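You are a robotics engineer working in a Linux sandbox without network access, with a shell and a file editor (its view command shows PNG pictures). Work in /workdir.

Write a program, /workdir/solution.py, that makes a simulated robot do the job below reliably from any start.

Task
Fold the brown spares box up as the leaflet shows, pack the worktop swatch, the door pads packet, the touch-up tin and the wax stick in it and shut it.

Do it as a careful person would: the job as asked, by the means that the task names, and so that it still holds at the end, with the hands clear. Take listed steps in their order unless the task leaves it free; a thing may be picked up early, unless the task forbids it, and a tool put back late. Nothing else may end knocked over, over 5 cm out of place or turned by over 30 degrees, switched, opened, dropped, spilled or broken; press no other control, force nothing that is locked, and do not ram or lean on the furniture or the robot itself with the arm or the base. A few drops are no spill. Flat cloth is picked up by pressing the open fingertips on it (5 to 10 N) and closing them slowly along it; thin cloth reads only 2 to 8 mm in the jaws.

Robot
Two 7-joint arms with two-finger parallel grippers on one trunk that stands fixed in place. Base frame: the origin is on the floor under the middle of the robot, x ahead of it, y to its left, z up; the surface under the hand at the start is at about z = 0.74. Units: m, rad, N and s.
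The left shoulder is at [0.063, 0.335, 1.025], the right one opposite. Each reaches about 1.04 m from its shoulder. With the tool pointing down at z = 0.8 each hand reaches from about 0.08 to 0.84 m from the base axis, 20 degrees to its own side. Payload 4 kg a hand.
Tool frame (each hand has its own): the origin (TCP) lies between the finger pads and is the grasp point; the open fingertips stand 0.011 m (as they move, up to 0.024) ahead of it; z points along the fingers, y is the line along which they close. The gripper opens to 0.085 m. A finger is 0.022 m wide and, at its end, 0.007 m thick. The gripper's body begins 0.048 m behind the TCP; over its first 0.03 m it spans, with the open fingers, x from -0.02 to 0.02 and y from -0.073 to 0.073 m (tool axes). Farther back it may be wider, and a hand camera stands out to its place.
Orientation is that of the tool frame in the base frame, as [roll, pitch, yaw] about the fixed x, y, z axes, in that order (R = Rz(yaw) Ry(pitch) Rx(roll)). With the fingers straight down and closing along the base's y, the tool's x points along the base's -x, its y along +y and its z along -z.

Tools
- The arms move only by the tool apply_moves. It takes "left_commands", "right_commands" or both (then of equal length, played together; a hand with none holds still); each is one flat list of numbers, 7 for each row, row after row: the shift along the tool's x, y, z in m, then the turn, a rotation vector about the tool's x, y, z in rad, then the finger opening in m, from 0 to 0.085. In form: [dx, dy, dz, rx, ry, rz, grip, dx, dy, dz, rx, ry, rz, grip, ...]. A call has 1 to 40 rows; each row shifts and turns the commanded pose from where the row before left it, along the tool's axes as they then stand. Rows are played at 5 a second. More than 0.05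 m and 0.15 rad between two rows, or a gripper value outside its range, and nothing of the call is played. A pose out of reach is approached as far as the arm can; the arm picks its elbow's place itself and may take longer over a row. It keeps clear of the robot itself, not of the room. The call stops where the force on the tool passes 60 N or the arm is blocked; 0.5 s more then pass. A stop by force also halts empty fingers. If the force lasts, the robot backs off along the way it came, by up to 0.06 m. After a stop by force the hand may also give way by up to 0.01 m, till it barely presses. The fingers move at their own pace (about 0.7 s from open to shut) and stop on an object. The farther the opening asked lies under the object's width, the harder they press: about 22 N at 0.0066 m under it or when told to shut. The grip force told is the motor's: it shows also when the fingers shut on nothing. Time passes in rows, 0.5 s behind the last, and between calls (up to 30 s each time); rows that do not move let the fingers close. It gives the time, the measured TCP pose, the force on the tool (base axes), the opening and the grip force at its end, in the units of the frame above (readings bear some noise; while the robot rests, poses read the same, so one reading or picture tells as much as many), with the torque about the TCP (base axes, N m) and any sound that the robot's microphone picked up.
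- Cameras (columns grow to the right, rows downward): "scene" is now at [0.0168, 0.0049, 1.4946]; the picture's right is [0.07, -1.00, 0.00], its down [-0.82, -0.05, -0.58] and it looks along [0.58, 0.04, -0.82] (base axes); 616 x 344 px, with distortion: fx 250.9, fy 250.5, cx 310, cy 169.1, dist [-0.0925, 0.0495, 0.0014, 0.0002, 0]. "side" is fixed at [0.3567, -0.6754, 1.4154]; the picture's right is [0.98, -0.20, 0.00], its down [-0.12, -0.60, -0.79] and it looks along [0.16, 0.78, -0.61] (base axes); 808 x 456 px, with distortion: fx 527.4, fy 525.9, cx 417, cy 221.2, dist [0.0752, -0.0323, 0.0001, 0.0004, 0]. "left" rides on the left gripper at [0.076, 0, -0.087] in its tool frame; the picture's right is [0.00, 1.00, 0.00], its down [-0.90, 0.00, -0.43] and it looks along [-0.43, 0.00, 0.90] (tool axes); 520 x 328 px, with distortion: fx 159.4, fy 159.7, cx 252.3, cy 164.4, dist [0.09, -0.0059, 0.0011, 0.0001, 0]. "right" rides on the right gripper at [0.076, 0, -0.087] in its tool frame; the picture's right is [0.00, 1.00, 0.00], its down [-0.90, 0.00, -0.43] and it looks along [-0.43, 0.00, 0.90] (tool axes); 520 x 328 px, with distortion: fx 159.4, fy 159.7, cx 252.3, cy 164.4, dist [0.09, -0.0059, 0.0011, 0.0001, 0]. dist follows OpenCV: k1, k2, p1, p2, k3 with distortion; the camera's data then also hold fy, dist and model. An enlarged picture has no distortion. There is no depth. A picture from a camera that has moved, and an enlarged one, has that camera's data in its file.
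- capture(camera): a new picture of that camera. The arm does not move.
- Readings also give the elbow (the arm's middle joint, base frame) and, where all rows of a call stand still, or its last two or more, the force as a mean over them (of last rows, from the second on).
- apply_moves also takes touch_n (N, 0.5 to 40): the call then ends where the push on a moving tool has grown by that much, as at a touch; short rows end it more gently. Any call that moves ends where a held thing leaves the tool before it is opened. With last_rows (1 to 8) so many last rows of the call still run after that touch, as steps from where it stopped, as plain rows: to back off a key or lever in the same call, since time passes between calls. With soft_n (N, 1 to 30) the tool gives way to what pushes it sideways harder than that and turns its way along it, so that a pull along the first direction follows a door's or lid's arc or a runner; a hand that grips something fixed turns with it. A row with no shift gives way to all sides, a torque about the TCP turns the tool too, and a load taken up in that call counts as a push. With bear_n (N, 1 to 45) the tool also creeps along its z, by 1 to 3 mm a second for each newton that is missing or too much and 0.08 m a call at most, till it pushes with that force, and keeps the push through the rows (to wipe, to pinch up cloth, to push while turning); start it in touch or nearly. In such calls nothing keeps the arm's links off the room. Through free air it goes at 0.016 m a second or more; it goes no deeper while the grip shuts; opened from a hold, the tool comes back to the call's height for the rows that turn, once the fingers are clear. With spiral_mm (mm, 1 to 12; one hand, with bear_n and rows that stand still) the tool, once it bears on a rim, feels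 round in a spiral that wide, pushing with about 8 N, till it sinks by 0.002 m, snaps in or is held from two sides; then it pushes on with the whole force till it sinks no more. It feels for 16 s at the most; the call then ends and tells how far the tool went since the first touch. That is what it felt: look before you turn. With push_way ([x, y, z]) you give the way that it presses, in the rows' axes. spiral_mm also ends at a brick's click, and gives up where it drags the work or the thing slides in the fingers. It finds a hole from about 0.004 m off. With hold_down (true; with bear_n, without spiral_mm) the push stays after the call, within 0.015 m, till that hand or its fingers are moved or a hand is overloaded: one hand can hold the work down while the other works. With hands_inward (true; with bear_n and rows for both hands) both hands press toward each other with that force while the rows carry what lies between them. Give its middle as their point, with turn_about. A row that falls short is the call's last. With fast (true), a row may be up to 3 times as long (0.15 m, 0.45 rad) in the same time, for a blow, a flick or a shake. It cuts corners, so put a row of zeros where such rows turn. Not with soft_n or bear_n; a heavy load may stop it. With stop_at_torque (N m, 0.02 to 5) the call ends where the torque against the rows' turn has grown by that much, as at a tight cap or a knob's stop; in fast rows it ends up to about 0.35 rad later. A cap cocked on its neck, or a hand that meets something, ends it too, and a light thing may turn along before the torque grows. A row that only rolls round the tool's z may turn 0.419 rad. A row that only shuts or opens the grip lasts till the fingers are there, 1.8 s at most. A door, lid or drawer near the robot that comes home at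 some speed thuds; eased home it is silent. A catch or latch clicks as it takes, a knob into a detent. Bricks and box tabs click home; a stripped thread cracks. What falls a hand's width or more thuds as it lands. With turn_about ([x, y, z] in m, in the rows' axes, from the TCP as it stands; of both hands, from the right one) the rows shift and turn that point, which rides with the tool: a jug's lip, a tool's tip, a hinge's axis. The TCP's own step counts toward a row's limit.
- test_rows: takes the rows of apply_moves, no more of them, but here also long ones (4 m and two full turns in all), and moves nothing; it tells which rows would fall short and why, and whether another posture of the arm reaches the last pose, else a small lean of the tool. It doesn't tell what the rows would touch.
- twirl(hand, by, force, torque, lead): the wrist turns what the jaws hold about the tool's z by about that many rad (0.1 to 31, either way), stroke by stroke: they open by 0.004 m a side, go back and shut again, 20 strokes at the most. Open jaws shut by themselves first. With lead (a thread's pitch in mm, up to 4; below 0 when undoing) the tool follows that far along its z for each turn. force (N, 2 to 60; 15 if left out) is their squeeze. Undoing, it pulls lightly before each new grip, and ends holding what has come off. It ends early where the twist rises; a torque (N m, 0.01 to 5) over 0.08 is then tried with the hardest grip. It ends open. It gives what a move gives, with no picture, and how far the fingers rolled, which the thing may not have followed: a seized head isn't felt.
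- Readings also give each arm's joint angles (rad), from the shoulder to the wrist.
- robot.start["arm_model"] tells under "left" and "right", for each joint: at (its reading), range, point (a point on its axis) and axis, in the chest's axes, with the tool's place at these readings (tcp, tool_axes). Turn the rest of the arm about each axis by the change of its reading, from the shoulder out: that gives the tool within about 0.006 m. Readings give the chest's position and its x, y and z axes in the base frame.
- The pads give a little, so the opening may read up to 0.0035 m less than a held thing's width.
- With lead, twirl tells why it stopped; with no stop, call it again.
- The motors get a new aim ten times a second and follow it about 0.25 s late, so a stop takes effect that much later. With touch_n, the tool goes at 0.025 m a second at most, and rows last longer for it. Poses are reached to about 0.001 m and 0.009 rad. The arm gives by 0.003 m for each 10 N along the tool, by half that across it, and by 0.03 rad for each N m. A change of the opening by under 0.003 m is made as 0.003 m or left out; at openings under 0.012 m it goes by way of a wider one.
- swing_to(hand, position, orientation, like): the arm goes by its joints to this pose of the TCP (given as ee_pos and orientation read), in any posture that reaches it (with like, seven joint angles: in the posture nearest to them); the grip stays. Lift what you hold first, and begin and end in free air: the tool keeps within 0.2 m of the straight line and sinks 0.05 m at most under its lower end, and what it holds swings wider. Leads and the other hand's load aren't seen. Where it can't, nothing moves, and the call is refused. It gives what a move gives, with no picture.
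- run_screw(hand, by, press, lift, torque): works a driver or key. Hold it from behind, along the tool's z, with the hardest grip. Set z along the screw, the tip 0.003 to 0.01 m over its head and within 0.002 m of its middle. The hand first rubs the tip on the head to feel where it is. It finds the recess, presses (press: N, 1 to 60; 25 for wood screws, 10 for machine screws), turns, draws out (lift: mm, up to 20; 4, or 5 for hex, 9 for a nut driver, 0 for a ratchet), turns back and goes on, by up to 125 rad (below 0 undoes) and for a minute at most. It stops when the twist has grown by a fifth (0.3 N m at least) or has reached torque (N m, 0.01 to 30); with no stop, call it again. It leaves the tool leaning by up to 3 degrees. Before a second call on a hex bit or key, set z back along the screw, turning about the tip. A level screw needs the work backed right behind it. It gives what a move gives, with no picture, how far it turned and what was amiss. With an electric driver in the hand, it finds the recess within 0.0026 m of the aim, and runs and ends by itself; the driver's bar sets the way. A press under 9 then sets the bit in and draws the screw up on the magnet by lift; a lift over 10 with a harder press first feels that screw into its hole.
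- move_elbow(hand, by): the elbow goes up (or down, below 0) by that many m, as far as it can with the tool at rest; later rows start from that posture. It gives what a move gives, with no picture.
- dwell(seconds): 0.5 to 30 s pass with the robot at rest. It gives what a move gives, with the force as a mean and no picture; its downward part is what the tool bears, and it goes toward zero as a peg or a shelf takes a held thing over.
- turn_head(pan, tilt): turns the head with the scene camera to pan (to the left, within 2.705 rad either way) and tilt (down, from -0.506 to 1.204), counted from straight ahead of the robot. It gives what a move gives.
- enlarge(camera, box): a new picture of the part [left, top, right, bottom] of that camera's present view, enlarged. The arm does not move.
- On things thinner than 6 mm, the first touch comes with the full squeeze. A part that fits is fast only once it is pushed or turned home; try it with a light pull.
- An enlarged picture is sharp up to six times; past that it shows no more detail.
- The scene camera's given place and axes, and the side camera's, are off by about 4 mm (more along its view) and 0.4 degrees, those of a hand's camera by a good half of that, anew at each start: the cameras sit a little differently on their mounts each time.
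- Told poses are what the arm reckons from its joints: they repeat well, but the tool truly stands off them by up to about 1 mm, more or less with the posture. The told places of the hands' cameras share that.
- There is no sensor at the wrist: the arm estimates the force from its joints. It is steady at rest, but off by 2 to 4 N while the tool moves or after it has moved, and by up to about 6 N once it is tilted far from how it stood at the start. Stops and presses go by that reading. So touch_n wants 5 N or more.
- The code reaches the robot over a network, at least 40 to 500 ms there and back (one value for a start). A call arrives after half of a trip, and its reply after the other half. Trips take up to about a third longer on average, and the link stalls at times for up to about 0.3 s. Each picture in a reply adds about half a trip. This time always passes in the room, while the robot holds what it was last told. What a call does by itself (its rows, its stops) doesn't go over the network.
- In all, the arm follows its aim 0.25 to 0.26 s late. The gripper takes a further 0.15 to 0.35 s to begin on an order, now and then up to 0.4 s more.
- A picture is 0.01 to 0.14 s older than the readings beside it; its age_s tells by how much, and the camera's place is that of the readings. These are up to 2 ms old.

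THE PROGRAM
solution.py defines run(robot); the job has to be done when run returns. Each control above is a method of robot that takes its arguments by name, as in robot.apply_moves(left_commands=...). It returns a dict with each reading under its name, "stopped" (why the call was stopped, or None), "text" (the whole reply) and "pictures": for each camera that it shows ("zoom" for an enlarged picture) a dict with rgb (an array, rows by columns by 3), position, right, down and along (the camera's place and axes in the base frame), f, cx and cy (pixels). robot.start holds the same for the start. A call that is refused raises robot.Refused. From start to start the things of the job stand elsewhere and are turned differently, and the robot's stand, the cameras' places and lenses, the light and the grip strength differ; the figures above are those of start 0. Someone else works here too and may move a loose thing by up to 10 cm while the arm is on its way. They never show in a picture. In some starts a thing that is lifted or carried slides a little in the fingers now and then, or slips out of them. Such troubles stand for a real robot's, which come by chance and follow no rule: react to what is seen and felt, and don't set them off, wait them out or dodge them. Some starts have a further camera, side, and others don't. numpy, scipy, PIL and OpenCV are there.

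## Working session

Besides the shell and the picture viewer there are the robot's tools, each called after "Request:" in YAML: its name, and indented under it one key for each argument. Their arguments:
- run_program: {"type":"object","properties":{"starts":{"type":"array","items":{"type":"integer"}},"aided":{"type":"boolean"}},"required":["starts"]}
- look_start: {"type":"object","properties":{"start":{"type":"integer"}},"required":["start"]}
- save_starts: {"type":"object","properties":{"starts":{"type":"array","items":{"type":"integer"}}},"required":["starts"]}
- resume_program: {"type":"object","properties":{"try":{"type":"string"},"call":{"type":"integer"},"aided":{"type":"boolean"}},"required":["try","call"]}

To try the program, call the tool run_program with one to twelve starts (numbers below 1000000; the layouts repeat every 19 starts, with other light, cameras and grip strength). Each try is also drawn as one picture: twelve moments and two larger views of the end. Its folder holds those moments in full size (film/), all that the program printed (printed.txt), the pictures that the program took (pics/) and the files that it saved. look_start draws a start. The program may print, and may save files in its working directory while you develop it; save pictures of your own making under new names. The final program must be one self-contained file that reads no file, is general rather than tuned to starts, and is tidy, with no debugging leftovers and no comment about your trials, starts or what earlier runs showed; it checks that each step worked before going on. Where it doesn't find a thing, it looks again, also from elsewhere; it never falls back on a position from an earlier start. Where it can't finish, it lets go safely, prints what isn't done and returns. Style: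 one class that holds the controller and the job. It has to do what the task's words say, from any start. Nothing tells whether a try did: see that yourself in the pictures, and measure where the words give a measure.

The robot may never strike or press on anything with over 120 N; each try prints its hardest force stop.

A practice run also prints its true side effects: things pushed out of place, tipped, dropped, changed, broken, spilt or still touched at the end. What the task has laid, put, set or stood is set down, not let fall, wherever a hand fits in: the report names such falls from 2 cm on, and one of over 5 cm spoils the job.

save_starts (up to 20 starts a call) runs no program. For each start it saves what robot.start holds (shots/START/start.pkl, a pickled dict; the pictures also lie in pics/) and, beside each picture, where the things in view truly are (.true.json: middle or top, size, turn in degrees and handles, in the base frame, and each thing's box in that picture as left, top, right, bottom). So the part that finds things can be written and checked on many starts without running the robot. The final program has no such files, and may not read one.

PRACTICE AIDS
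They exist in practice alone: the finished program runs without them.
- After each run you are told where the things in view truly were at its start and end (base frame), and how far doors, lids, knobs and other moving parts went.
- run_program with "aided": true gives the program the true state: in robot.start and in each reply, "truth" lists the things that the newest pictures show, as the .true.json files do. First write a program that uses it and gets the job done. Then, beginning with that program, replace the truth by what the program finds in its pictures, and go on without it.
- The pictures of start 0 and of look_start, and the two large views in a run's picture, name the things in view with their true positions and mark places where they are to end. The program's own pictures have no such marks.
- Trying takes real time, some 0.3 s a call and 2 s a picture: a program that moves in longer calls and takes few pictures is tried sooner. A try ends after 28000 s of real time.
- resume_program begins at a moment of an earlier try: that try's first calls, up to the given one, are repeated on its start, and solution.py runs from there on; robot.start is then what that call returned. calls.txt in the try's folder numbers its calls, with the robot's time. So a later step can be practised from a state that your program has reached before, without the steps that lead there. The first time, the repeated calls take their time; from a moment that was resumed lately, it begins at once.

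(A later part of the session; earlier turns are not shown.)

```bash
cd /workdir; cat src/a_head.py src/b_motion.py src/c_cam.py dev/x1.py
```

```text
"""Folds the spares box, packs the four spares in it and shuts it.

Lengths are in mm, angles in degrees and forces in N. Heights count from the table top.
The world is mirrored where need be, so that the blank's lid always lies toward +y: the
hand on that side is LID, the other is FRONT. The box frame has its origin under the
middle of the box's floor and its y toward the lid.
"""
import re
from collections import namedtuple

import cv2
import numpy as np
from scipy.optimize import least_squares
from scipy.spatial.transform import Rotation

LID, FRONT = 1, -1
HANDS = (LID, FRONT)
TABLE_HEIGHT = 740.0
SHOULDER = np.array([63.0, 335.0, 285.0])
WORLD = (0.0, 0.0, 0.0)
CARD = 3.0

# A waypoint of one hand; what is None stays as it is. turn is (azimuth of the hand's
# camera, lean toward +x, lean toward +y); force is what the tool is to push with there.
Pose = namedtuple("Pose", "tcp turn grip force", defaults=(None, None, None, None))


class Setback(Exception):
    """A step did not work as meant."""


def cos(angle):
    return np.cos(np.radians(angle))


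def sin(angle):
    return np.sin(np.radians(angle))


def heading(angle):
    return np.array([cos(angle), sin(angle)])


def bearing(vector):
    return np.degrees(np.arctan2(vector[1], vector[0]))


def wrap(angle):
    return (angle + 180) % 360 - 180


def rotation(vector):
    return cv2.Rodrigues(np.radians(np.asarray(vector, float)))[0]


def spin(angle):
    return rotation((0, 0, angle))


def to_world(frame, points):
    return np.asarray(points, float) @ spin(frame[2]).T + (frame[0], frame[1], 0)


def to_frame(frame, points):
    return (np.asarray(points, float) - (frame[0], frame[1], 0)) @ spin(frame[2])


def tool_axes(turn):
    return rotation((-turn[2], turn[1], 0)) @ spin(turn[0]) @ np.diag([1.0, -1.0, -1.0])


def finger_length(grip):
    """How far the fingertips stand ahead of the TCP; the jaws swing on 57 mm links."""
    return 11 + (np.sqrt(57.15 ** 2 - (grip / 2 - 5) ** 2) - 43.1) * 13 / 13.85


def tip(point, turn, grip=0, force=None, across=0):
    """The waypoint that puts the fingertips, or a point across from their middle, here."""
    offset = tool_axes(turn) @ (0, across, finger_length(grip))
    return Pose(np.asarray(point, float) - offset, turn, grip, force)


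class BoxPacker:
    def __init__(self, robot):
        self.robot = robot
        self.reply = robot.start
        self.flip = 1
        self.box = WORLD
        self.clicks = 0
        self.aim = {}
        self.lenses = {}
        self.mounts = {}
        self.read_aims()

    # ---------------------------------------------------------------- arms

    def arm(self, hand):
        return "left" if hand * self.flip > 0 else "right"

    def mirror(self):
        return np.diag([1.0, self.flip, 1.0])

    def from_base(self, position):
        return self.mirror() @ position * 1000 - (0, 0, TABLE_HEIGHT)

    def reading(self, hand, name):
        return np.array(self.reply[f"{self.arm(hand)}_{name}"])

    def tcp(self, hand, frame=None):
        return to_frame(frame or self.box, self.from_base(self.reading(hand, "ee_pos")))

    def axes(self, hand):
        told = Rotation.from_euler("xyz", self.reading(hand, "orientation")).as_matrix()
        return self.mirror() @ told @ self.mirror()

    def push(self, hand):
        """The force with which the tool pushes, in the box's axes."""
        return -self.mirror() @ self.reading(hand, "ft_force") @ spin(self.box[2])

    def opening(self, hand):
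        return 1000 * float(self.reading(hand, "width"))

    def measured(self, hand):
        """The hand's pose as read; the wrist's joint tells how far round it has turned."""
        axes, tcp = self.axes(hand), self.tcp(hand, WORLD)
        lean = np.degrees(np.arccos(np.clip(-axes[2, 2], -1, 1))) * heading(bearing(-axes[:, 2]))
        azimuth = bearing(rotation((lean[1], -lean[0], 0)) @ axes[:, 0])
        forearm = bearing(tcp - self.from_base(self.reading(hand, "elbow")))
        wound = forearm - hand * np.degrees(self.reading(hand, "joint angles")[6])
        grip = self.aim[hand].grip if hand in self.aim else min(85, self.opening(hand))
        return Pose(tcp, np.array([wound + wrap(azimuth - wound), *lean]), grip)

    def read_aims(self, hands=HANDS):
        for hand in hands:
            self.aim[hand] = self.measured(hand)

    def sag(self, hand, tcp):
        """The arm's compliance at this place, in mm for each N."""
        out, up = (tcp - SHOULDER * (1, hand, 1)) * (0.001, 0.001, 0), np.array([0, 0, 1.0])
        return np.diag([0.72, 0.72, 1.2 * np.linalg.norm(out)]) + 0.45 * (np.outer(out, up) + np.outer(up, out))

    def resolve(self, hand, pose, before, frame):
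        """A waypoint as a full pose in the world, aimed past its place by what the arm gives."""
        tcp = before.tcp if pose.tcp is None else to_world(frame, pose.tcp)
        if pose.force is not None:
            tcp = tcp + self.sag(hand, tcp) @ spin(frame[2]) @ pose.force
        turn = before.turn
        if pose.turn is not None:
            turn = np.array([pose.turn[0] + frame[2], *spin(frame[2])[:2, :2] @ pose.turn[1:]])
        return Pose(tcp, turn, before.grip if pose.grip is None else pose.grip)

    def rows(self, start, poses):
        """The robot's rows that lead from start through these poses."""
        rows, tcp, axes = [], start.tcp, tool_axes(start.turn)
        for pose in poses:
            target = tool_axes(pose.turn)
            turn = Rotation.from_matrix(self.mirror() @ axes.T @ target @ self.mirror()).as_rotvec()
            rows += [*self.mirror() @ axes.T @ (pose.tcp - tcp) / 1000, *turn, pose.grip / 1000]
            tcp, axes = pose.tcp, target
        return [float(number) for number in rows]

    def go(self, ways, step=40, frame=None, **options):
        """Moves the hands together, each through its list of waypoints in the box frame."""
        last = {hand: self.aim[hand] for hand in ways}
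        paths = {hand: [] for hand in ways}
        for index in range(max(map(len, ways.values()))):
            goals = {hand: self.resolve(hand, way[index], last[hand], frame or self.box)
                     if index < len(way) else last[hand] for hand, way in ways.items()}
            count = 1
            for hand, goal in goals.items():
                turn = goal.turn - last[hand].turn
                count = max(count, np.linalg.norm(goal.tcp - last[hand].tcp) / step,
                            (abs(turn[0]) + np.linalg.norm(turn[1:])) / 7.5)
            for hand, goal in goals.items():
                tcp, turn = last[hand][:2]
                paths[hand] += [Pose(tcp + (goal.tcp - tcp) * part, turn + (goal.turn - turn) * part, goal.grip)
                                for part in np.linspace(0, 1, int(np.ceil(count)) + 1)[1:]]
            last = goals
        return self.play(paths, step, options)

    def play(self, paths, step, options):
        """Plays close-set poses. Tells whether a touch ended them; other stops are setbacks."""
        while next(iter(paths.values())):
            commands = {f"{self.arm(hand)}_commands": self.rows(self.aim[hand], path[:40])
                        for hand, path in paths.items()}
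            stop = self.hear(self.robot.apply_moves(**commands, **options))
            if stop:
                idle = {hand: [self.aim[hand]] for hand in HANDS if hand not in paths}
                self.read_aims()
                if "held thing left" in stop:
                    row = int(re.search(r"row (\d+)", self.reply["text"]).group(1))
                    rest = {hand: path[min(max(1, row - 1), len(path) - 1):] for hand, path in paths.items()}
                    return self.go({**rest, **idle}, step, WORLD, **options)
                if "touch_n" not in options:
                    raise Setback(f"the move was stopped: {stop}")
                if idle:
                    self.go(idle, 5, WORLD)
                return True
            if "out of reach" in self.reply["text"]:
                self.read_aims(paths)
                raise Setback("a pose was out of reach")
            for hand, path in paths.items():
                self.aim[hand] = path[:40][-1]
            paths = {hand: path[40:] for hand, path in paths.items()}
        return False

    def hear(self, reply):
        self.reply = reply
        self.clicks += sum(line.count("click") for line in reply["text"].splitlines() if "heard" in line)
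        return reply["stopped"]

    def settle(self, *hands):
        """Takes out what the sum of the rows has drifted; for hands in free air."""
        goals = {hand: [self.aim[hand]] for hand in hands}
        self.read_aims(hands)
        self.go(goals, frame=WORLD)

    def bear_down(self, hand, force, grip, rows=8):
        """Presses straight down with this force while the jaws go to this opening."""
        down = self.mirror() @ self.axes(hand).T @ (0, 0, -1)
        self.hear(self.robot.apply_moves(**{f"{self.arm(hand)}_commands": [0, 0, 0, 0, 0, 0, grip / 1000] * rows},
                                         bear_n=force, push_way=down.tolist()))
        self.aim[hand] = self.measured(hand)._replace(grip=grip)

    def swing(self, hand, tcp, azimuth=0):
        """Brings the raised hand to this place with the elbow up and the wrist unwound."""
        inward = -hand * bearing(tcp - SHOULDER * (1, hand, 1))
        axes = self.mirror() @ tool_axes((azimuth, 0, 0)) @ self.mirror()
        posture = np.radians([inward, 25, 0, 90, 0, 65, -hand * azimuth - inward])
        try:
            self.hear(self.robot.swing_to(
                hand=self.arm(hand), position=(self.mirror() @ (tcp + (0, 0, TABLE_HEIGHT)) / 1000).tolist(),
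                orientation=Rotation.from_matrix(axes).as_euler("xyz").tolist(), like=posture.tolist()))
            self.read_aims([hand])
        except self.robot.Refused:
            self.go({hand: [Pose(tcp, (azimuth, 0, 0))]}, frame=WORLD)

    def stand_back(self, x, y, z=225, azimuth=0):
        """Raises both hands straight up and takes each to its own side."""
        self.go({hand: [Pose((*self.aim[hand].tcp[:2], max(self.aim[hand].tcp[2], z - 25))),
                        Pose((x, hand * y, z), (hand * azimuth, 0, 0), 85)] for hand in HANDS}, frame=WORLD)

    # ---------------------------------------------------------------- cameras

    def camera_pose(self, picture):
        axes = np.array([picture["right"], picture["down"], picture["along"]]) @ self.mirror()
        return self.from_base(picture["position"]), axes

    def set_up_cameras(self):
        """Turns the head to the table and notes each camera's lens and where it rides."""
        self.hear(self.robot.turn_head(pan=0.0, tilt=0.94))
        for name in ("scene", "left", "right"):
            self.lenses[name] = self.robot.capture(camera=name)["pictures"][name]
        for hand in HANDS:
            origin, axes = self.camera_pose(self.lenses[self.arm(hand)])
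            tool = self.axes(hand) @ self.mirror()
            self.lenses[self.arm(hand)]["ride"] = ((origin - self.tcp(hand, WORLD)) @ tool, axes @ tool)

    def shoot(self, hand, points):
        """An enlarged view of these points from a hand's camera, or from the head's."""
        name = self.arm(hand) if hand else "scene"
        lens = self.lenses[name]
        origin, axes = self.camera_pose(lens)
        if hand:
            tool = self.axes(hand) @ self.mirror()
            origin, axes = self.tcp(hand, WORLD) + tool @ lens["ride"][0], lens["ride"][1] @ tool.T
        rays = (points - origin) @ axes.T
        pixels = rays[:, :2] / np.maximum(rays[:, 2:], 10) * lens["f"] + (lens["cx"], lens["cy"])
        size = np.array(lens["rgb"].shape[1::-1])
        low, high = np.clip(pixels.min(0), 0, size - 40), np.clip(pixels.max(0), 40, size)
        picture = self.robot.enlarge(camera=name, box=[int(edge) for edge in (*low, *high)])["pictures"]["zoom"]
        return View(name, picture["rgb"], *self.camera_pose(picture), picture["f"], np.array([picture["cx"], picture["cy"]]))

View=namedtuple('View','camera rgb origin axes focus centre')
import pickle
def block(c,sx,sy,z): return np.array([(c[0]+a*sx,c[1]+b*sy,h) for a in (-1,1) for b in (-1,1) for h in (0,z)],float)
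def run(robot):
    s=BoxPacker(robot); D={}
    T={x['name']:x for x in robot.start['truth']}
    s.stand_back(400,500,260,0) if 0 else None
    for h in sorted(HANDS,key=lambda h:-h*s.aim[h].tcp[1]):
        s.swing(h,np.array([400,h*500,260.])); print(s.reply['time_s'],s.reading(h,'joint angles'),s.aim[h])
    s.set_up_cameras()
    D['table']=[s.shoot(0,block((620,y),320,350,0)) for y in (350,-350)]
    for x in s.robot.capture(camera='scene')['truth']: T[x['name']]=x
    b=T['brown spares box']; pose=(b['centre'][0]*1000,b['centre'][1]*1000,b['yaw'])
    P=to_world(pose,block((0,74),190,320,60))
    s.stand_back(min(pose[0],560)-30,250)
    D['near']=[s.shoot(h,P) for h in (0,1,-1)]
    s.stand_back(min(pose[0],560),200,225,90)
    D['turned']=[s.shoot(h,P) for h in (1,-1)]
    print(s.reply['time_s'],s.reading(1,'joint angles'),s.reading(-1,'joint angles'))
    for c in ('scene','left','right'):
        for x in s.robot.capture(camera=c)['truth']: T[x['name']]=x
    pickle.dump(({k:[tuple(v) for v in w] for k,w in D.items()},T),open('views.pkl','wb'))
```

```bash
cd /workdir; cat dev/lib.py
```

```text
import numpy as np, cv2, time, re
from scipy.spatial.transform import Rotation as Rot
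np.set_printoptions(precision=4,suppress=True,linewidth=200)
def Rz(a): return Rot.from_euler('z',a,degrees=True).as_matrix()
def Rx(a): return Rot.from_euler('x',a,degrees=True).as_matrix()
def Ry(a): return Rot.from_euler('y',a,degrees=True).as_matrix()
DOWN=np.diag([-1.,1,-1])
def AZ(a): return Rz(a-180)@DOWN
def tiplen(w): return 11+(np.sqrt(57.15**2-(w/2-5)**2)-43.1)*13/13.85
def cs(a): return np.cos(np.radians(a))
def sn(a): return np.sin(np.radians(a))
def ORI(o):
    o=tuple(o)+(0,0) if np.ndim(o) else (o,0,0)
    return Rot.from_rotvec(np.radians([-o[2],o[1],0])).as_matrix()@AZ(o[0])
def UNORI(R,near):
    up=-R[:,2]; a=np.degrees(np.arccos(np.clip(up[2],-1,1))); d=up[:2]/max(1e-9,np.linalg.norm(up[:2]))*a
    x=Rot.from_rotvec(np.radians([-d[1],d[0],0])).as_matrix().T@R[:,0]
    az=np.degrees(np.arctan2(x[1],x[0]))
    return np.array([near+(az-near+180)%360-180,d[0],d[1]])
def tip(p,o,w=0,dx=0,dy=0,f=None):
    return (np.array(p,float)-ORI(o)@np.array([dx,dy,tiplen(w)]),o,w,f)
class C:
    """poses are in the (maybe mirrored) box frame, mm"""
    def __init__(s,robot):
        s.clicks=0; s.verbose=0; s.r=robot; s.last=robot.start; s.cmd={}; s.grip={}; s.T={}; s.cams={}; s.az={}
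        for h in ('left','right'):
            s.cmd[h]=s.meas(h); s.grip[h]=min(0.085,max(0,s.last[h+'_width']))
            d=np.array(s.last[h+'_ee_pos'])-s.last[h+'_elbow']; q7=np.degrees(s.last[h+'_joint angles'][6])
            s.az[h]=UNORI(s.cmd[h][1],np.degrees(np.arctan2(d[1],d[0]))+(q7 if h=='right' else -q7))[0]
        s.truth(robot.start)
    def truth(s,r):
        t=r.get('truth') or []
        for x in t: s.T[x['name'].replace('brown spares box ','')]=x
        return t
    def meas(s,h):
        return np.array(s.last[h+'_ee_pos']),Rot.from_euler('xyz',s.last[h+'_orientation']).as_matrix()
    def box(s,c=None,yaw=None):
        if c is None:
            b=s.T['brown spares box']; c=b['centre']; yaw=b['yaw']
        s.mir=cs(yaw)<0; s.M=np.diag([1.,-1 if s.mir else 1,1]); s.yaw=yaw
        s.c=np.array([c[0],c[1],0.74]); s.B=Rz(yaw+180*s.mir)@s.M
        s.H={'L':'right','F':'left'} if s.mir else {'L':'left','F':'right'}
    def P(s,x,y,z): return s.c+s.B@np.array([x,y,z])/1000
    def inb(s,p): return (s.B.T@(np.array(p)-s.c)*1000).round(2)
    def pos(s,k): return s.inb(s.meas(s.H[k])[0])
    def cpos(s,k): return s.inb(s.cmd[s.H[k]][0])
    def cori(s,k): return UNORI(s.B.T@s.cmd[s.H[k]][1]@s.M,s.az[s.H[k]]*(-1 if s.mir else 1))
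    def force(s,k): return s.B.T@np.array(s.last[s.H[k]+'_ft_force'])
    def go(s,L=None,F=None,step=40,turn=7.5,**kw):
        W={k:([w] if isinstance(w,tuple) else w) for k,w in (('L',L),('F',F)) if w is not None}
        n=max(len(w) for w in W.values())
        P={k:[] for k in W}; cur={k:(s.cpos(k),s.cori(k),s.grip[s.H[k]]*1000) for k in W}
        for i in range(n):
            m=1; tg={}
            for k,w in W.items():
                p,o,g,*f=w[min(i,len(w)-1)]
                if f and f[0] is not None: p=p+s.give(k,p)@f[0]
                if o is not None and not np.ndim(o): o=(o,0,0)
                tg[k]=tuple(c if v is None else np.array(v,float) for c,v in zip(cur[k],(p,o,g)))
                d=tg[k][1]-cur[k][1]
                m=max(m,int(np.ceil(np.linalg.norm(tg[k][0]-cur[k][0])/step)),int(np.ceil((abs(d[0])+np.hypot(d[1],d[2]))/turn)))
            for k in W:
                for j in range(1,m+1):
                    P[k].append((cur[k][0]+(tg[k][0]-cur[k][0])*j/m,cur[k][1]+(tg[k][1]-cur[k][1])*j/m,tg[k][2]))
                cur[k]=tg[k]
        N=len(next(iter(P.values())))
        a=0
        while a<N:
            args={}
            for k in W:
                h=s.H[k]; p,R=s.cmd[h]; rows=[]
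                for q,o,g in P[k][a:a+40]:
                    q=s.P(*q); Q=s.B@ORI(o)@s.M
                    rows+=list(R.T@(q-p))+list(Rot.from_matrix(R.T@Q).as_rotvec())+[g/1000]; p,R=q,Q
                args[h+'_commands']=[float(x) for x in rows]; s.cmd[h]=(p,R); s.grip[h]=g/1000; s.az[h]=o[0]*(-1 if s.mir else 1)
            r=s.last=s.r.apply_moves(**args,**kw)
            extra=[l for l in r['text'].split('\n') if not l.startswith(('time_s','left_','right_','chest','head','left joints','right joints'))]
            extra=[l for l in extra if 'stops so far' not in l]
            if extra and (s.verbose or 'held thing' not in r['text']): print('   !',' | '.join(extra)[:400])
            s.clicks+=r['text'].count('click')
            if 'out of reach' in r['text']: raise RuntimeError('reach')
            if r['stopped']:
                idle={k:[(s.cpos(k),s.cori(k),None)] for k in 'LF' if k not in W}
                for k in 'LF': s.cmd[s.H[k]]=s.meas(s.H[k])
                if 'held thing' in r['stopped']:
                    a+=max(1,int(re.search(r'row (\d+)',r['text']).group(1))-1); 
                    rest={k:[(q,o,g) for q,o,g in P[k][min(a,N-1):]] for k in W}
                    return s.go(**rest,**idle,step=step,turn=turn,**kw)
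                if idle: s.go(**idle,step=5)
                break
            a+=40
        return r
    def give(s,k,p):
        d=s.B.T@((s.P(*p)-(0.063,0.335 if s.H[k]=='left' else -0.335,0))*(1,1,0)); z=np.array([0,0,1.])
        return np.diag([.72,.72,1.2*np.linalg.norm(d)])+0.45*(np.outer(d,z)+np.outer(z,d))
    def bear(s,k,n,tol=2.5):
        for i in range(3):
            d=n-s.force(k)[2]
            if abs(d)<tol: break
            s.go(**{k:[(s.cpos(k),None,None,(0,0,-d))]*2},step=4)
    def press(s,k,n,rows=5,way=(0,0,-1),w=None,**kw):
        h=s.H[k]; R=s.meas(h)[1]
        if w is not None: s.grip[h]=w/1000
        r=s.last=s.r.apply_moves(**{h+'_commands':[0,0,0,0,0,0,float(s.grip[h])]*rows},bear_n=n,push_way=[float(x) for x in R.T@s.B@np.array(way,float)],**kw)
        s.clicks+=r['text'].count('click')
        print('   !!',' | '.join(l for l in r['text'].split('\n') if not l.startswith(('time_s','left_','right_','chest','head','left joints','right joints')))[:400])
        s.cmd[h]=s.meas(h)
    def settle(s,ks='LF'):
        W={k:(s.cpos(k),s.cori(k),None) for k in ks}
        for k in ks: s.cmd[s.H[k]]=s.meas(s.H[k])
        s.go(**W)
    def show(s,tag='',ks='LF'):
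        o='%s t=%.0f'%(tag,s.last['time_s']); f=lambda v:' '.join('%.1f'%x for x in v)
        for k in ks:
            o+=' |%s %s e[%s] F[%s] w%.0f'%(k,f(s.pos(k)),f(s.pos(k)-s.cpos(k)),f(s.force(k)),s.last[s.H[k]+'_width']*1000)
        print(o)
    def look(s,tag='',cam='side',at=(0,110,30),half=0.3):
        if cam in 'LF': r=s.r.enlarge(camera=s.H[cam],box=[102,100,402,290])
        else:
            if cam not in s.cams: s.cams[cam]=s.r.start.get('pictures',{}).get(cam) or s.r.capture(camera=cam)['pictures'][cam]
            p=s.cams[cam]
            d=s.P(*at)-p['position']; z=d@p['along']
            u=p['cx']+p['f']*(d@p['right'])/z; v=p['cy']+p['f']*(d@p['down'])/z; w=p['f']*half/z; hh=w*0.56
            H,Wd=p['rgb'].shape[:2]
            r=s.r.enlarge(camera=cam,box=[int(max(0,u-w)),int(max(0,v-hh)),int(min(Wd,u+w)),int(min(H,v+hh))])
        t=s.truth(r)
        b=[x for x in t if x['name']=='brown spares box']
        def nm(n):
            n=n[17:].replace('lid flap','FLAP').replace('lid wing','wing').replace('back wall','BACK').replace('front wall','FRONT').replace('wall top','TOP').replace('inner wall','INNER').replace('front ear','fe').replace('back ear','be')
            a,c=('far','nr') if s.mir else ('nr','far')
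            return n.replace('left ',a+'_').replace('right ',c+'_')
        for x in t:
            if 'now' in x: s.T[nm(x['name'])]=x
        print('  LOOK',tag,'%s %s t%s'%(s.inb(b[0]['centre']),round((b[0]['yaw']-s.yaw+180)%360-180)*(-1 if s.mir else 1),b[0].get('tilt')) if b else '',' '.join(sorted('%s=%.0f'%(nm(x['name']),x['now']) for x in t if 'now' in x and abs(x['now'])>0.6)))
        return r
    def relocate(s,tag='',**k):
        r=s.look(tag,**k); t=r['truth']
        b=[x for x in t if x['name']=='brown spares box'][0]
        ax=[np.arctan2(x['axis'][1],x['axis'][0])+(np.pi if 'front' in x['name'] else 0) for x in t if x['name'][17:] in ('back wall','front wall')]
        yaw=np.degrees(ax[0]) if ax else b['yaw']
        s.box(b['centre'],b['yaw']+np.clip((yaw-b['yaw']+180)%360-180,-.5,.5))
```

```bash
cd /workdir; cat dev/st.py dev/e17.py; cat dev/p.sh; cat dev/util.py
```

```text
AZS={'L':90,'F':-90}; SG={'L':1,'F':-1}
def hold(s,k,x,y,w=50,n=30,lean=20,push=(0,0)):
    o=(AZS[k],0,SG[k]*lean); z=3+11*sn(lean)
    s.go(**{k:[tip((x,y,100),o,w),tip((x,y,z+5),o,w)]}); s.settle(k)
    s.go(**{k:[tip((x,y,z),o,w),tip((x,y,z),o,w,f=(0,0,-12)),tip((x,y,z),o,w,f=(*push,-n))]},step=5); s.show('hold',k)
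    s.held=(k,tip((x,y,z),o,w))
def up(s,k,z=110):
    p,o,w,_=s.held[1]; s.go(**{k:[(p,o,w),(p+(0,0,8),o,w)]},step=8); s.go(**{k:((p[0],p[1],z),None,None)})
def bite(s,k,wp,E,u,n=15):
    """push the fingertips on a flat edge with n newtons; gives where the edge is, from E"""
    s.go(**{k:[wp(E+14,100),wp(E+14,8)]}); s.settle(k)
    x=E; s.go(**{k:[wp(E+10,1),wp(E,1),wp(E,1,3,0),wp(E,0,4,-3),wp(x,0,n,-1)]},step=2.5)
    for i in range(2):
        d=(s.pos(k)-wp(x,0)[0])[:2]@u
        if d>-1.5: break
        x+=max(-5,d-1); s.go(**{k:[wp(x,0,n,-1)]},step=2.5)
    s.show('bite'); return x+(s.pos(k)-wp(x,0)[0])[:2]@u-E
def crease(s,k,hinge,u,L,over,shift=(0,0)):
    u=np.array(u,float); hinge=np.array(hinge,float); az=-2*AZS[k] if u[0] else AZS[k]
    def wp(x,z,n=0,v=0,lean=0): return tip((*(hinge+u*x),z),(az,*(u*lean)),0,f=(*(-n*u),v))
    def at(a,f=4,lap=9):
        d=np.array([cs(a),sn(a)]); n=np.array([sn(a),-cs(a)])
        if a<=85: return wp(L*cs(a)+1.5*sn(a)+11,max(0,1.5+L*sn(a)-1.5*cs(a)-lap),min(12,f/max(sn(a),0.1)))
        lean=np.clip((a-90)*0.45,0,20)
        p=(L-lap-5*np.clip((a-90)/45,0,1))*d+(1.5+11*abs(sn(a+lean)))*n
        f*=1+np.clip((a-130)/30,0,1)
        return wp(p[0],p[1]+1.5,f*sn(a),f*cs(a),lean)
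    def edge(a,n): return wp(L*cs(a)+11,L*sn(a),n*cs(a),min(3,a/4)-n*sn(a)*0.5)
    E=L+11
    du=bite(s,k,wp,E,u); hinge=hinge+u*du
    s.go(**{k:[edge(a,14) for a in (4,8,12,16,20,24,28,32)]},step=5); s.show('broke du=%.1f'%du); s.look()
    s.go(**{k:[edge(22,8),edge(12,0),wp(E+12,8)]},step=3); s.look('rel')
    hinge=hinge+shift
    s.go(**{k:[wp(E+12,6)]},step=15)
    s.go(**{k:[at(10,0),at(10)]+[at(a) for a in np.linspace(16,over,32)]},step=5); s.show('over')
    s.r.dwell(seconds=3); s.look('held')
    s.go(**{k:[at(a,0) for a in np.arange(over,min(70,over-55),-10)]+[wp(70 if over<100 else 45,45),wp(70 if over<100 else 45,100)]},step=10)
    s.relocate('rel')
def sides(s):
    for sx in (1,-1):
        hold(s,'L',-20*sx,45,push=(3*sx,0)); crease(s,'F',(sx*91.6,-10),(sx,0),55,152,(0,-35)); up(s,'L')
def wings(s):
    s.go(L=tip((0,300,120),90,0),F=tip((0,100,120),(-90,0,-20),50)); s.go(L=tip((0,300,120),-180,0))
    hold(s,'F',0,164)
    for sx in (1,-1): crease(s,'L',(sx*87,218),(sx,0),48,163,(0,40))
    s.go(L=tip((-60,340,120),-180,0)); s.go(L=tip((-60,340,120),90,0))
    crease(s,'L',(0,304.7),(0,1),47.3,88); up(s,'F')
def ears(s,sx,k,over=158):
    """k folds its own end's ear on side sx while the other hand grips that side"""
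    h='F' if k=='L' else 'L'; sy=1 if k=='L' else -1
    A=84; ho=(-90*sy,sx*(90-A),-sy*15); o=(90*sy,sx*(90-A),sy*10)
    def onside(u,y,r):
        return (sx*(91.6+r*cs(A)-u*sn(A)),y,1.5+r*sn(A)+u*cs(A))
    def at(a,r=27,d=42):
        return tip(onside(d*sn(a)-14.5*cs(a),sy*(83.3+d*cs(a)+14.5*sn(a)),r),o,0)
    s.go(**{h:[tip(onside(0,-sy*62,85),ho,45),tip(onside(0,-sy*50,28),ho,45)],k:[at(-35,85),at(-35)]},step=25)
    s.go(**{h:[tip(onside(0,-sy*50,28),ho,0)]*4}); None
    s.go(**{k:[at(a) for a in np.arange(-20,over+1,(over+20)/16)]},step=10); None
    s.go(**{k:[at(a) for a in np.arange(over-15,50,-15)]+[at(55,85)]},step=15)
    s.go(**{h:[(None,None,40)]*3+[tip(onside(0,-sy*62,85),ho,45)]},step=20); s.relocate('rel')
def strip(phi,a,r,out=1.5):
    d=lambda t:np.array([-cs(t),sn(t)])
    return np.array([-86.6,1.5])+55*d(phi)+6.7*d(phi+np.clip(a-12,a/2,90))+r*d(phi+a)+out*d(phi+a-90)
def front(s):
    s.go(L=tip((0,60,120),(90,0,15),70),F=tip((0,-200,120),-90,0))
    hold(s,'L',0,40,70,30,15)
    fy=np.sign(ORI(0)[1,1])
    def fin(p,w=0,lean=0,off=0,f=None): return tip((0,p[0],p[1]),(0,0,-lean),w,0,fy*(w/2+off),f)   # inner finger
    du=bite(s,'F',lambda x,z,n=0,v=0:tip((0,-x,z),-90,0,f=(0,n,v)),212.5,(0,-1),14)
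    def nar(p,az=-90,f=None): return tip((0,p[0]-11-du,max(0,p[1])),az,0,f=f)
    def edge(t,f,lap=0.3,k=1): return nar(strip(k*t,2*t,53.2)-(0,lap),f=(0,f*cs(k*t),-f*sn(k*t)))
    s.go(F=[edge(t,f,k=0.1) for t,f in ((2,13),(4,13),(6,13),(9,12),(12,11),(15,10),(18,9),(21,9))],step=5); s.show('20 du=%.1f'%du); s.look(cam='F')
    s.go(F=[edge(t,f,k=0.1) for t,f in ((17,7),(13,6),(9,3))]+[nar((-211,12))],step=4); s.look('rel',cam='F')
    s.go(F=[nar((-211,1)),nar((-203,0)),edge(3,12,9)],step=4)
    s.go(F=[edge(t,9,9) for t in (5,7,9,12,15,18)]+[edge(t,6,9) for t in (21,24)],step=5); s.show('24'); s.look(cam='F')
    s.go(F=[nar(strip(p,a,44),f=(0,3,0)) for p,a in ((32,48),(40,48),(48,48),(56,50),(64,52))],step=5); s.show('64'); s.look(cam='F')
    s.go(F=[nar(strip(64,52,44),0,f=(0,3,0))],step=5); s.show('twist'); s.look(cam='F')
    def face(phi,a,w=0,lean=0):
        return fin(strip(phi,a,43),w,lean,6.5,(0,4*sn(phi+a),4*cs(phi+a)))
    s.go(F=[face(72,54),face(80,57),face(87,60),face(91,65)],step=5); s.show('65'); s.look(cam='F')
    s.go(F=[face(91,71),face(91,77),face(90,84,0,-6)],step=5); s.show('84'); s.look(cam='F')
    s.go(F=[face(90,84,4*i,-6) for i in range(1,16)],step=5); s.show('open'); s.look(cam='F')
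    def both(a,r,lam,gap):
        c=strip(90,a,r)-(0,3)
        return fin(c,(c[0]+88.1+gap)/cs(lam),lam)
    s.go(F=[both(88,39,4,12),both(94,40,12,7),both(102,41,18,2),both(112,42,18,0)],step=5); s.show('112'); s.look(cam='F')
    s.go(F=[both(120,42,16,0),both(128,42,13,0),both(135,42,10,0)],step=5); s.show('135'); s.look(cam='F')
    s.go(F=[both(143,43,8,0),both(150,44,5,0),both(158,46,2,0),tip((0,-77,7),0,24)],step=5); s.show('165'); s.look(cam='F')
    latch(s)
def latch(s):
    o=(0,-46,0); s.clicks=0
    s.go(F=[tip((25,-80,23),o,24)],step=8,turn=6); s.show('lean'); s.look(cam='F')
    s.go(F=[tip((25,-83.3,20),o,24)]+[tip((25,-83.3,20),o,13)]*4,step=4)
    for n,w in ((38,13),(38,0),(45,0),(45,13),(45,0),(45,13),(45,0)):
        s.press('F',n,8,w=w); s.show('p%d'%n,'F'); s.look(cam='F')
        if s.clicks>1: break
    s.press('F',40,10,w=14); s.show('seat','F'); s.look(cam='F')
    s.go(F=[tip((25,-83.3,20),o,14)],step=6)
    s.go(F=[tip((25,-83.3,22),o,60)]*3+[tip((25,-83.3,90),o,60),tip((0,-100,110),-90,0)],step=15); s.look(cam='F'); up(s,'L'); s.relocate()
def lidpt(b,l,r,out=1.5):
    d=lambda t:np.array([cs(t),sn(t)])
    return np.array([86.6,1.5])+55.1*d(b)+r*d(b+l)+out*d(b+l-90)
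def under(rho,th,lean,f=1):
    """upper corner of L's fingertips at this radius and angle about the back crease"""
    return tip((0,86.6+rho*cs(th)+11*cs(lean),1.5+rho*sn(th)-11*sn(lean)),(90,0,lean),0,f=(0,-f*sn(th),f*cs(th)))
def lid_up(s,top=75):
    hold(s,'F',0,-10,lean=25)
    def flap(b,lean,w=0,t=0):
        root=np.array([86.6+218.1*cs(b),1.5+218.1*sn(b)]); p=root+14*np.array([sn(lean),cs(lean)])
        return tip((0,*p),(0,0,lean),w,f=(0,t*cs(b)-1.2*sn(b)*(t>0),t*sn(b)+1.2*cs(b)*(t>0)))
    s.go(L=[tip((0,350,90),(0,0,25),40),tip((0,345,70),(0,0,30),40),flap(0,30,40)],step=25); s.settle('L')
    s.go(L=[flap(0,30,0)]*5); s.show('pinch'); s.look()
    for bs in ((3,7,12,18,24,30),(38,45,52,60),(68,top)):
        s.go(L=[flap(b,30-b*0.8,0,3) for b in bs],step=12); s.show('b%d'%bs[-1]); s.look()
    s.r.dwell(seconds=3)
    s.go(L=[flap(b,30-b*0.8,0) for b in np.linspace(top,32,6)],step=15); s.show('down'); s.look()
    p=flap(32,4,45); s.go(L=[p]*4+[(p[0]+(0,5,70),p[1],45)],step=15); s.look('rel')
    s.go(L=tip((0,370,250),(90,0,20),0)); s.look('rel'); up(s,'F')
def shut(s):
    o=(-90,0,-35)
    e=np.array([0,11*cs(35),11*sn(35)])
    s.go(F=[tip(e+(0,-83.3,110),o,0),tip(e+(0,-83.3,65),o,0)]); s.settle('F')
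    s.go(F=[tip(e+(0,-83.3,58.3),o,0),tip(e+(0,-83.3,58.3),o,0,f=(0,0,-22))],step=5); s.show('F')
    s.go(L=[under(270,35,40),under(250,22,45),under(190,24,52)],step=20)
    s.go(L=[under(175,35,55),under(160,45,55),under(150,55,55)],step=12); s.show('55')
    s.go(L=[under(115,62,55),under(95,70,50),under(85,80,45),under(80,90,40)],step=10); s.show('90'); s.look()
    def on(l,r,lean,f):
        return tip((0,86.6-r*sn(l)+1.5*cs(l)+11*cs(lean),56.6+r*cs(l)+1.5*sn(l)-11*sn(lean)),(90,0,lean),0,f=(0,-f*cs(l),-f*sn(l)))
    s.go(L=[on(l,r,a,f) for l,r,a,f in ((5,25,40,5),(15,24,40,6),(25,22,40,7),(35,20,38,8),(45,18,36,9),(55,17,35,9))],step=4); s.show('l55'); s.look()
    def clamp(l,f=25,h=0):
        return tip((0,86.6-6*sn(l)+1.5*cs(l),56.6+6*cs(l)+1.5*sn(l)),(90,0,90-l),0,f=(0,-h,-f))
    s.go(L=[clamp(55,12,4),clamp(55,25,3)],step=4); s.show('clamp'); s.look()
    s.go(F=[tip(e+(0,-83.3,59),o,0),tip(e+(0,-95,66),o,0),tip((0,-150,110),o,0)],step=10); s.show('F off'); s.look()
    s.go(L=[clamp(66,25,3)],turn=3); s.show('66'); s.look()
    def flap(l,f,lean,r=27,n=0):
        a=90+l+f; d=lambda t:np.array([cs(t),sn(t)])
        p=np.array([86.6,56.6])+163*d(90+l)+r*d(a)+1.5*d(a-90)
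        return tip((0,p[0]-11*cs(lean),p[1]-11*sn(lean)),(-90,0,-lean),0,f=(0,*(-n*d(a-90))))
    s.go(F=[tip((0,-140,135),(-90,0,-35),0),flap(62,45,35)],step=15); s.settle('F'); s.look(cam='F')
    for l,f,n in ((66,58,1),(67,70,3),(68,84,5),(69,98,6),(72,100,6),(76,99,6),(79,96,6)):
        s.go(F=[flap(l,f,35,n=n)],step=3); s.show('flap %d %d'%(l,f)); s.look(cam='F')
    s.go(L=[clamp(79,25,3)],turn=3)
    s.go(F=[tip((0,-120,85),(-90,0,-35),0),tip((0,-110,130),(-90,0,-10),0)],step=8); s.show('off'); s.look()
    def top(y,z,f): return tip((0,y,z),(-90,0,0),0,f=(0,0,-f))
    s.go(F=[top(-50,110,0),top(-50,85,0),top(-50,58.1,3)],step=5); s.show('l90'); s.look()
    s.go(F=[top(-50,58.1,15)],L=[clamp(88,20,3)],step=4); s.show('l90'); s.look()
    s.go(L=[clamp(88,0),tip((0,100,90),(90,0,10),0),tip((0,200,150),(90,0,10),0)],step=10); s.look()
    s.go(F=[top(-50,58.1,0),top(-50,65,0),top(-60,90,0),top(-160,160,0)],step=6); s.show('rel'); s.look()
    s.r.dwell(seconds=30); s.look()
def run(robot):
    s=C(robot); s.box()
    s.go(L=(None,90,50),F=(None,180,0))
    s.go(L=tip((0,60,130),(90,0,20),50),F=tip((100,-130,130),(180,0,0),0))
    sides(s)
    s.go(F=tip((-100,-150,130),180,0)); s.go(F=(None,-90,0))
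    s.go(L=tip((-100,100,130),(90,0,15),45),F=tip((100,-130,130),(-90,0,0),0))
    for sx,k in ((-1,'F'),(-1,'L'),(1,'L'),(1,'F')): ears(s,sx,k)
    front(s)
    wings(s)
    lid_up(s)
    s.relocate(); shut(s)
#!/bin/bash
# p.sh run from to : compact print
sed -n "${2:-1},${3:-60}p" runs/$1/printed.txt | sed -e 's/  LOOK */   >/' -e 's/\.[0-9]* / /g' -e 's/  */ /g' | cut -c1-${4:-175}
import numpy as np, json, cv2, pickle
from PIL import Image
def loadpic(base):
    p=json.load(open(base+'.json')); p['rgb']=np.array(Image.open(base+'.png').convert('RGB'))
    for k in ('position','right','down','along'): p[k]=np.array(p[k])
    return p
def project(p,P):
    d=np.asarray(P,float)-p['position']
    z=d@p['along']; x=d@p['right']/z; y=d@p['down']/z
    if 'dist' in p:
        k1,k2,p1,p2,k3=p['dist']; r2=x*x+y*y; g=1+k1*r2+k2*r2*r2+k3*r2**3
        x,y=x*g+2*p1*x*y+p2*(r2+2*x*x), y*g+p1*(r2+2*y*y)+2*p2*x*y
    return np.stack([p['f']*x+p['cx'],p.get('fy',p['f'])*y+p['cy']],-1)
def rect(p,c,yaw,xr,yr,res,z=0.743):
    # rows: box x, cols: box y
    xs=np.arange(xr[0],xr[1],res); ys=np.arange(yr[0],yr[1],res)
    X,Y=np.meshgrid(xs,ys,indexing='ij'); ca,sa=np.cos(yaw),np.sin(yaw)
    P=np.stack([c[0]+ca*X-sa*Y,c[1]+sa*X+ca*Y,np.full_like(X,z)],-1)
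    uv=project(p,P).astype(np.float32)
    return cv2.remap(p['rgb'],uv[...,0],uv[...,1],cv2.INTER_CUBIC)
```

```bash
cd /workdir; ls runs/047_start9 runs/047_start9/pics; cat dev/mont.py; cat runs/047_start9/calls.txt | cut -c1-150; python -c "
import pickle
D,T=pickle.load(open('runs/047_start9/views.pkl','rb'))
for k,v in D.items():
    for x in v: print(k,x[0],x[1].shape,x[2].round(1),round(x[4],1),x[5])
for k,v in T.items(): print(k,{a:b for a,b in v.items() if a not in('name',)})
" | cut -c1-260
```

```text
runs/047_start9:
calls.txt
film
film.png
pics
printed.txt
solution.py
views.pkl

runs/047_start9/pics:
000_left.json
000_left.png
000_right.json
000_right.png
000_scene.json
000_scene.png
000_side.json
000_side.png
006_scene.json
006_scene.png
007_left.json
007_left.png
008_right.json
008_right.png
009_zoom.json
009_zoom.png
010_zoom.json
010_zoom.png
011_scene.json
011_scene.png
013_zoom.json
013_zoom.png
014_zoom.json
014_zoom.png
015_zoom.json
015_zoom.png
018_zoom.json
018_zoom.png
019_zoom.json
019_zoom.png
020_scene.json
020_scene.png
021_left.json
021_left.png
022_right.json
022_right.png
import sys,cv2,numpy as np
out=sys.argv[1]; cols=int(sys.argv[2]); w=int(sys.argv[3]); fs=sys.argv[4:]
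ims=[]
for f in fs:
    im=cv2.imread(f); h=int(im.shape[0]*w/im.shape[1]); im=cv2.resize(im,(w,h),interpolation=cv2.INTER_AREA)
    cv2.putText(im,f.split('/')[-1][:14],(4,14),0,0.5,(0,255,255),1); ims.append(im)
H=max(i.shape[0] for i in ims)
ims=[cv2.copyMakeBorder(i,0,H-i.shape[0],0,0,0) for i in ims]
while len(ims)%cols: ims.append(np.zeros_like(ims[0]))
cv2.imwrite(out,np.vstack([np.hstack(ims[i:i+cols]) for i in range(0,len(ims),cols)]))
1 7.9 s swing_to
2 14.5 s swing_to
3 15.7 s turn_head
4 15.9 s capture
5 16.2 s capture
6 16.4 s capture
7 16.7 s enlarge
8 17.0 s enlarge
9 17.2 s capture
10 19.8 s apply_moves
11 19.9 s enlarge
12 20.2 s enlarge
13 20.5 s enlarge
14 23.9 s apply_moves
15 24.1 s enlarge
16 24.3 s enlarge
17 24.6 s capture
18 24.9 s capture
19 25.1 s capture
table scene (346, 616, 3) [1.800e+01 2.000e-01 7.559e+02] 613.4 [597.1 167.6]
table scene (346, 616, 3) [1.800e+01 2.000e-01 7.559e+02] 613.4 [ 19.1 167.6]
near scene (346, 616, 3) [1.800e+01 2.000e-01 7.559e+02] 699.7 [266.9 135.9]
near left (327, 520, 3) [558.9 248.3 311.5] 254.3 [132.5 243.1]
near right (327, 520, 3) [ 561.6 -251.4  310.3] 257.0 [352.4 243.5]
turned left (327, 520, 3) [514.1 273.8 311.4] 239.8 [257.7 119.7]
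turned right (327, 520, 3) [ 515.7 -276.5  310.8] 189.3 [255.8 175.4]
brown spares box {'centre': [0.515, 0.031, 0.741], 'size': [0.183, 0.173, 0.003], 'yaw': 179.0, 'tilt': 0, 'foot_top_z': [0.74, 0.743]}
worktop swatch {'centre': [0.485, 0.404, 0.75], 'size': [0.07, 0.045, 0.02], 'yaw': 103.0, 'tilt': 0, 'foot_top_z': [0.74, 0.76]}
brown spares box inside {'top': [0.514, 0.029, 0.743], 'size': [0.156, 0.136], 'yaw': 179.0}
door pads packet {'centre': [0.656, -0.354, 0.75], 'size': [0.065, 0.045, 0.02], 'yaw': -139.0, 'tilt': 0, 'foot_top_z': [0.74, 0.76]}
touch-up tin {'centre': [0.686, 0.33, 0.753], 'size': [0.05, 0.05, 0.026], 'yaw': -95.0, 'tilt': 0, 'foot_top_z': [0.74, 0.766]}
wax stick {'centre': [0.787, 0.247, 0.749], 'size': [0.075, 0.02, 0.018], 'yaw': 10.0, 'tilt': 0, 'foot_top_z': [0.74, 0.758]}
brown spares box right back ear {'centre': [0.393, -0.079, 0.741], 'handles': [[0.396, -0.101, 0.741]], 'moves': 'turns', 'axis': [-1.0, 0.02, 0.0], 'pivot': [0.393, -0.049, 0.741], 'now': 0.0, 'shut_open': [90.0, 0.0]}
brown spares box back wall {'centre': [0.512, -0.083, 0.741], 'moves': 'turns', 'axis': [-1.0, 0.02, 0.0], 'pivot': [0.512, -0.056, 0.741], 'now': -0.0, 'shut_open': [90.0, 0.0]}
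brown spares box right lid wing {'centre': [0.4, -0.193, 0.741], 'handles': [[0.383, -0.206, 0.741]], 'moves': 'turns', 'axis': [0.02, 1.0, 0.0], 'pivot': [0.422, -0.19, 0.741], 'now': 0.0, 'shut_open': [90.0, 0.0]}
brown spares box lid {'centre': [0.509, -0.192, 0.741], 'moves': 'turns', 'axis': [-1.0, 0.02, 0.0], 'pivot': [0.511, -0.111, 0.741], 'now': 0.0, 'shut_open': [90.0, 0.0]}
brown spares box right side {'centre': [0.395, 0.034, 0.741], 'moves': 'turns', 'axis': [0.02, 1.0, 0.0], 'pivot': [0.423, 0.033, 0.741], 'now': 0.0, 'shut_open': [90.0, 0.0]}
brown spares box inner wall {'centre': [0.519, 0.207, 0.741], 'handles': [[0.519, 0.226, 0.741]], 'moves': 'turns', 'axis': [1.0, -0.02, 0.0], 'pivot': [0.518, 0.179, 0.741], 'now': -0.0, 'shut_open': [90.0, 0.0]}
brown spares box left back ear {'centre': [0.631, -0.085, 0.741], 'handles': [[0.619, -0.107, 0.741]], 'moves': 'turns', 'axis': [-1.0, 0.02, 0.0], 'pivot': [0.632, -0.055, 0.741], 'now': 0.0, 'shut_open': [90.0, 0.0]}
brown spares box wall top {'centre': [0.518, 0.176, 0.741], 'moves': 'turns', 'axis': [1.0, -0.02, 0.0], 'pivot': [0.518, 0.173, 0.741], 'now': -0.0, 'shut_open': [90.0, 0.0]}
brown spares box left lid wing {'centre': [0.617, -0.198, 0.741], 'handles': [[0.634, -0.212, 0.741]], 'moves': 'turns', 'axis': [-0.02, -1.0, 0.0], 'pivot': [0.596, -0.194, 0.741], 'now': 0.0, 'shut_open': [90.0, 0.0]}
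brown spares box lid flap {'centre': [0.506, -0.297, 0.741], 'handles': [[0.506, -0.312, 0.741]], 'moves': 'turns', 'axis': [-1.0, 0.02, 0.0], 'pivot': [0.507, -0.274, 0.741], 'now': 0.0, 'shut_open': [90.0, 0.0]}
brown spares box right front ear {'centre': [0.398, 0.147, 0.741], 'handles': [[0.403, 0.169, 0.741]], 'moves': 'turns', 'axis': [1.0, -0.02, 0.0], 'pivot': [0.397, 0.117, 0.741], 'now': -0.0, 'shut_open': [90.0, 0.0]}
brown spares box front wall {'centre': [0.517, 0.145, 0.741], 'moves': 'turns', 'axis': [1.0, -0.02, 0.0], 'pivot': [0.517, 0.118, 0.741], 'now': -0.0, 'shut_open': [90.0, 0.0]}
brown spares box left front ear {'centre': [0.636, 0.141, 0.741], 'handles': [[0.626, 0.163, 0.741]], 'moves': 'turns', 'axis': [1.0, -0.02, 0.0], 'pivot': [0.636, 0.111, 0.741], 'now': -0.0, 'shut_open': [90.0, 0.0]}
```

```bash
cd /workdir; python dev/mont.py /tmp/m.png 3 520 runs/047_start9/pics/0{09,10,13,14,15,18,19}_zoom.png runs/047_start9/pics/000_side.png
```

```text
(no output)
```

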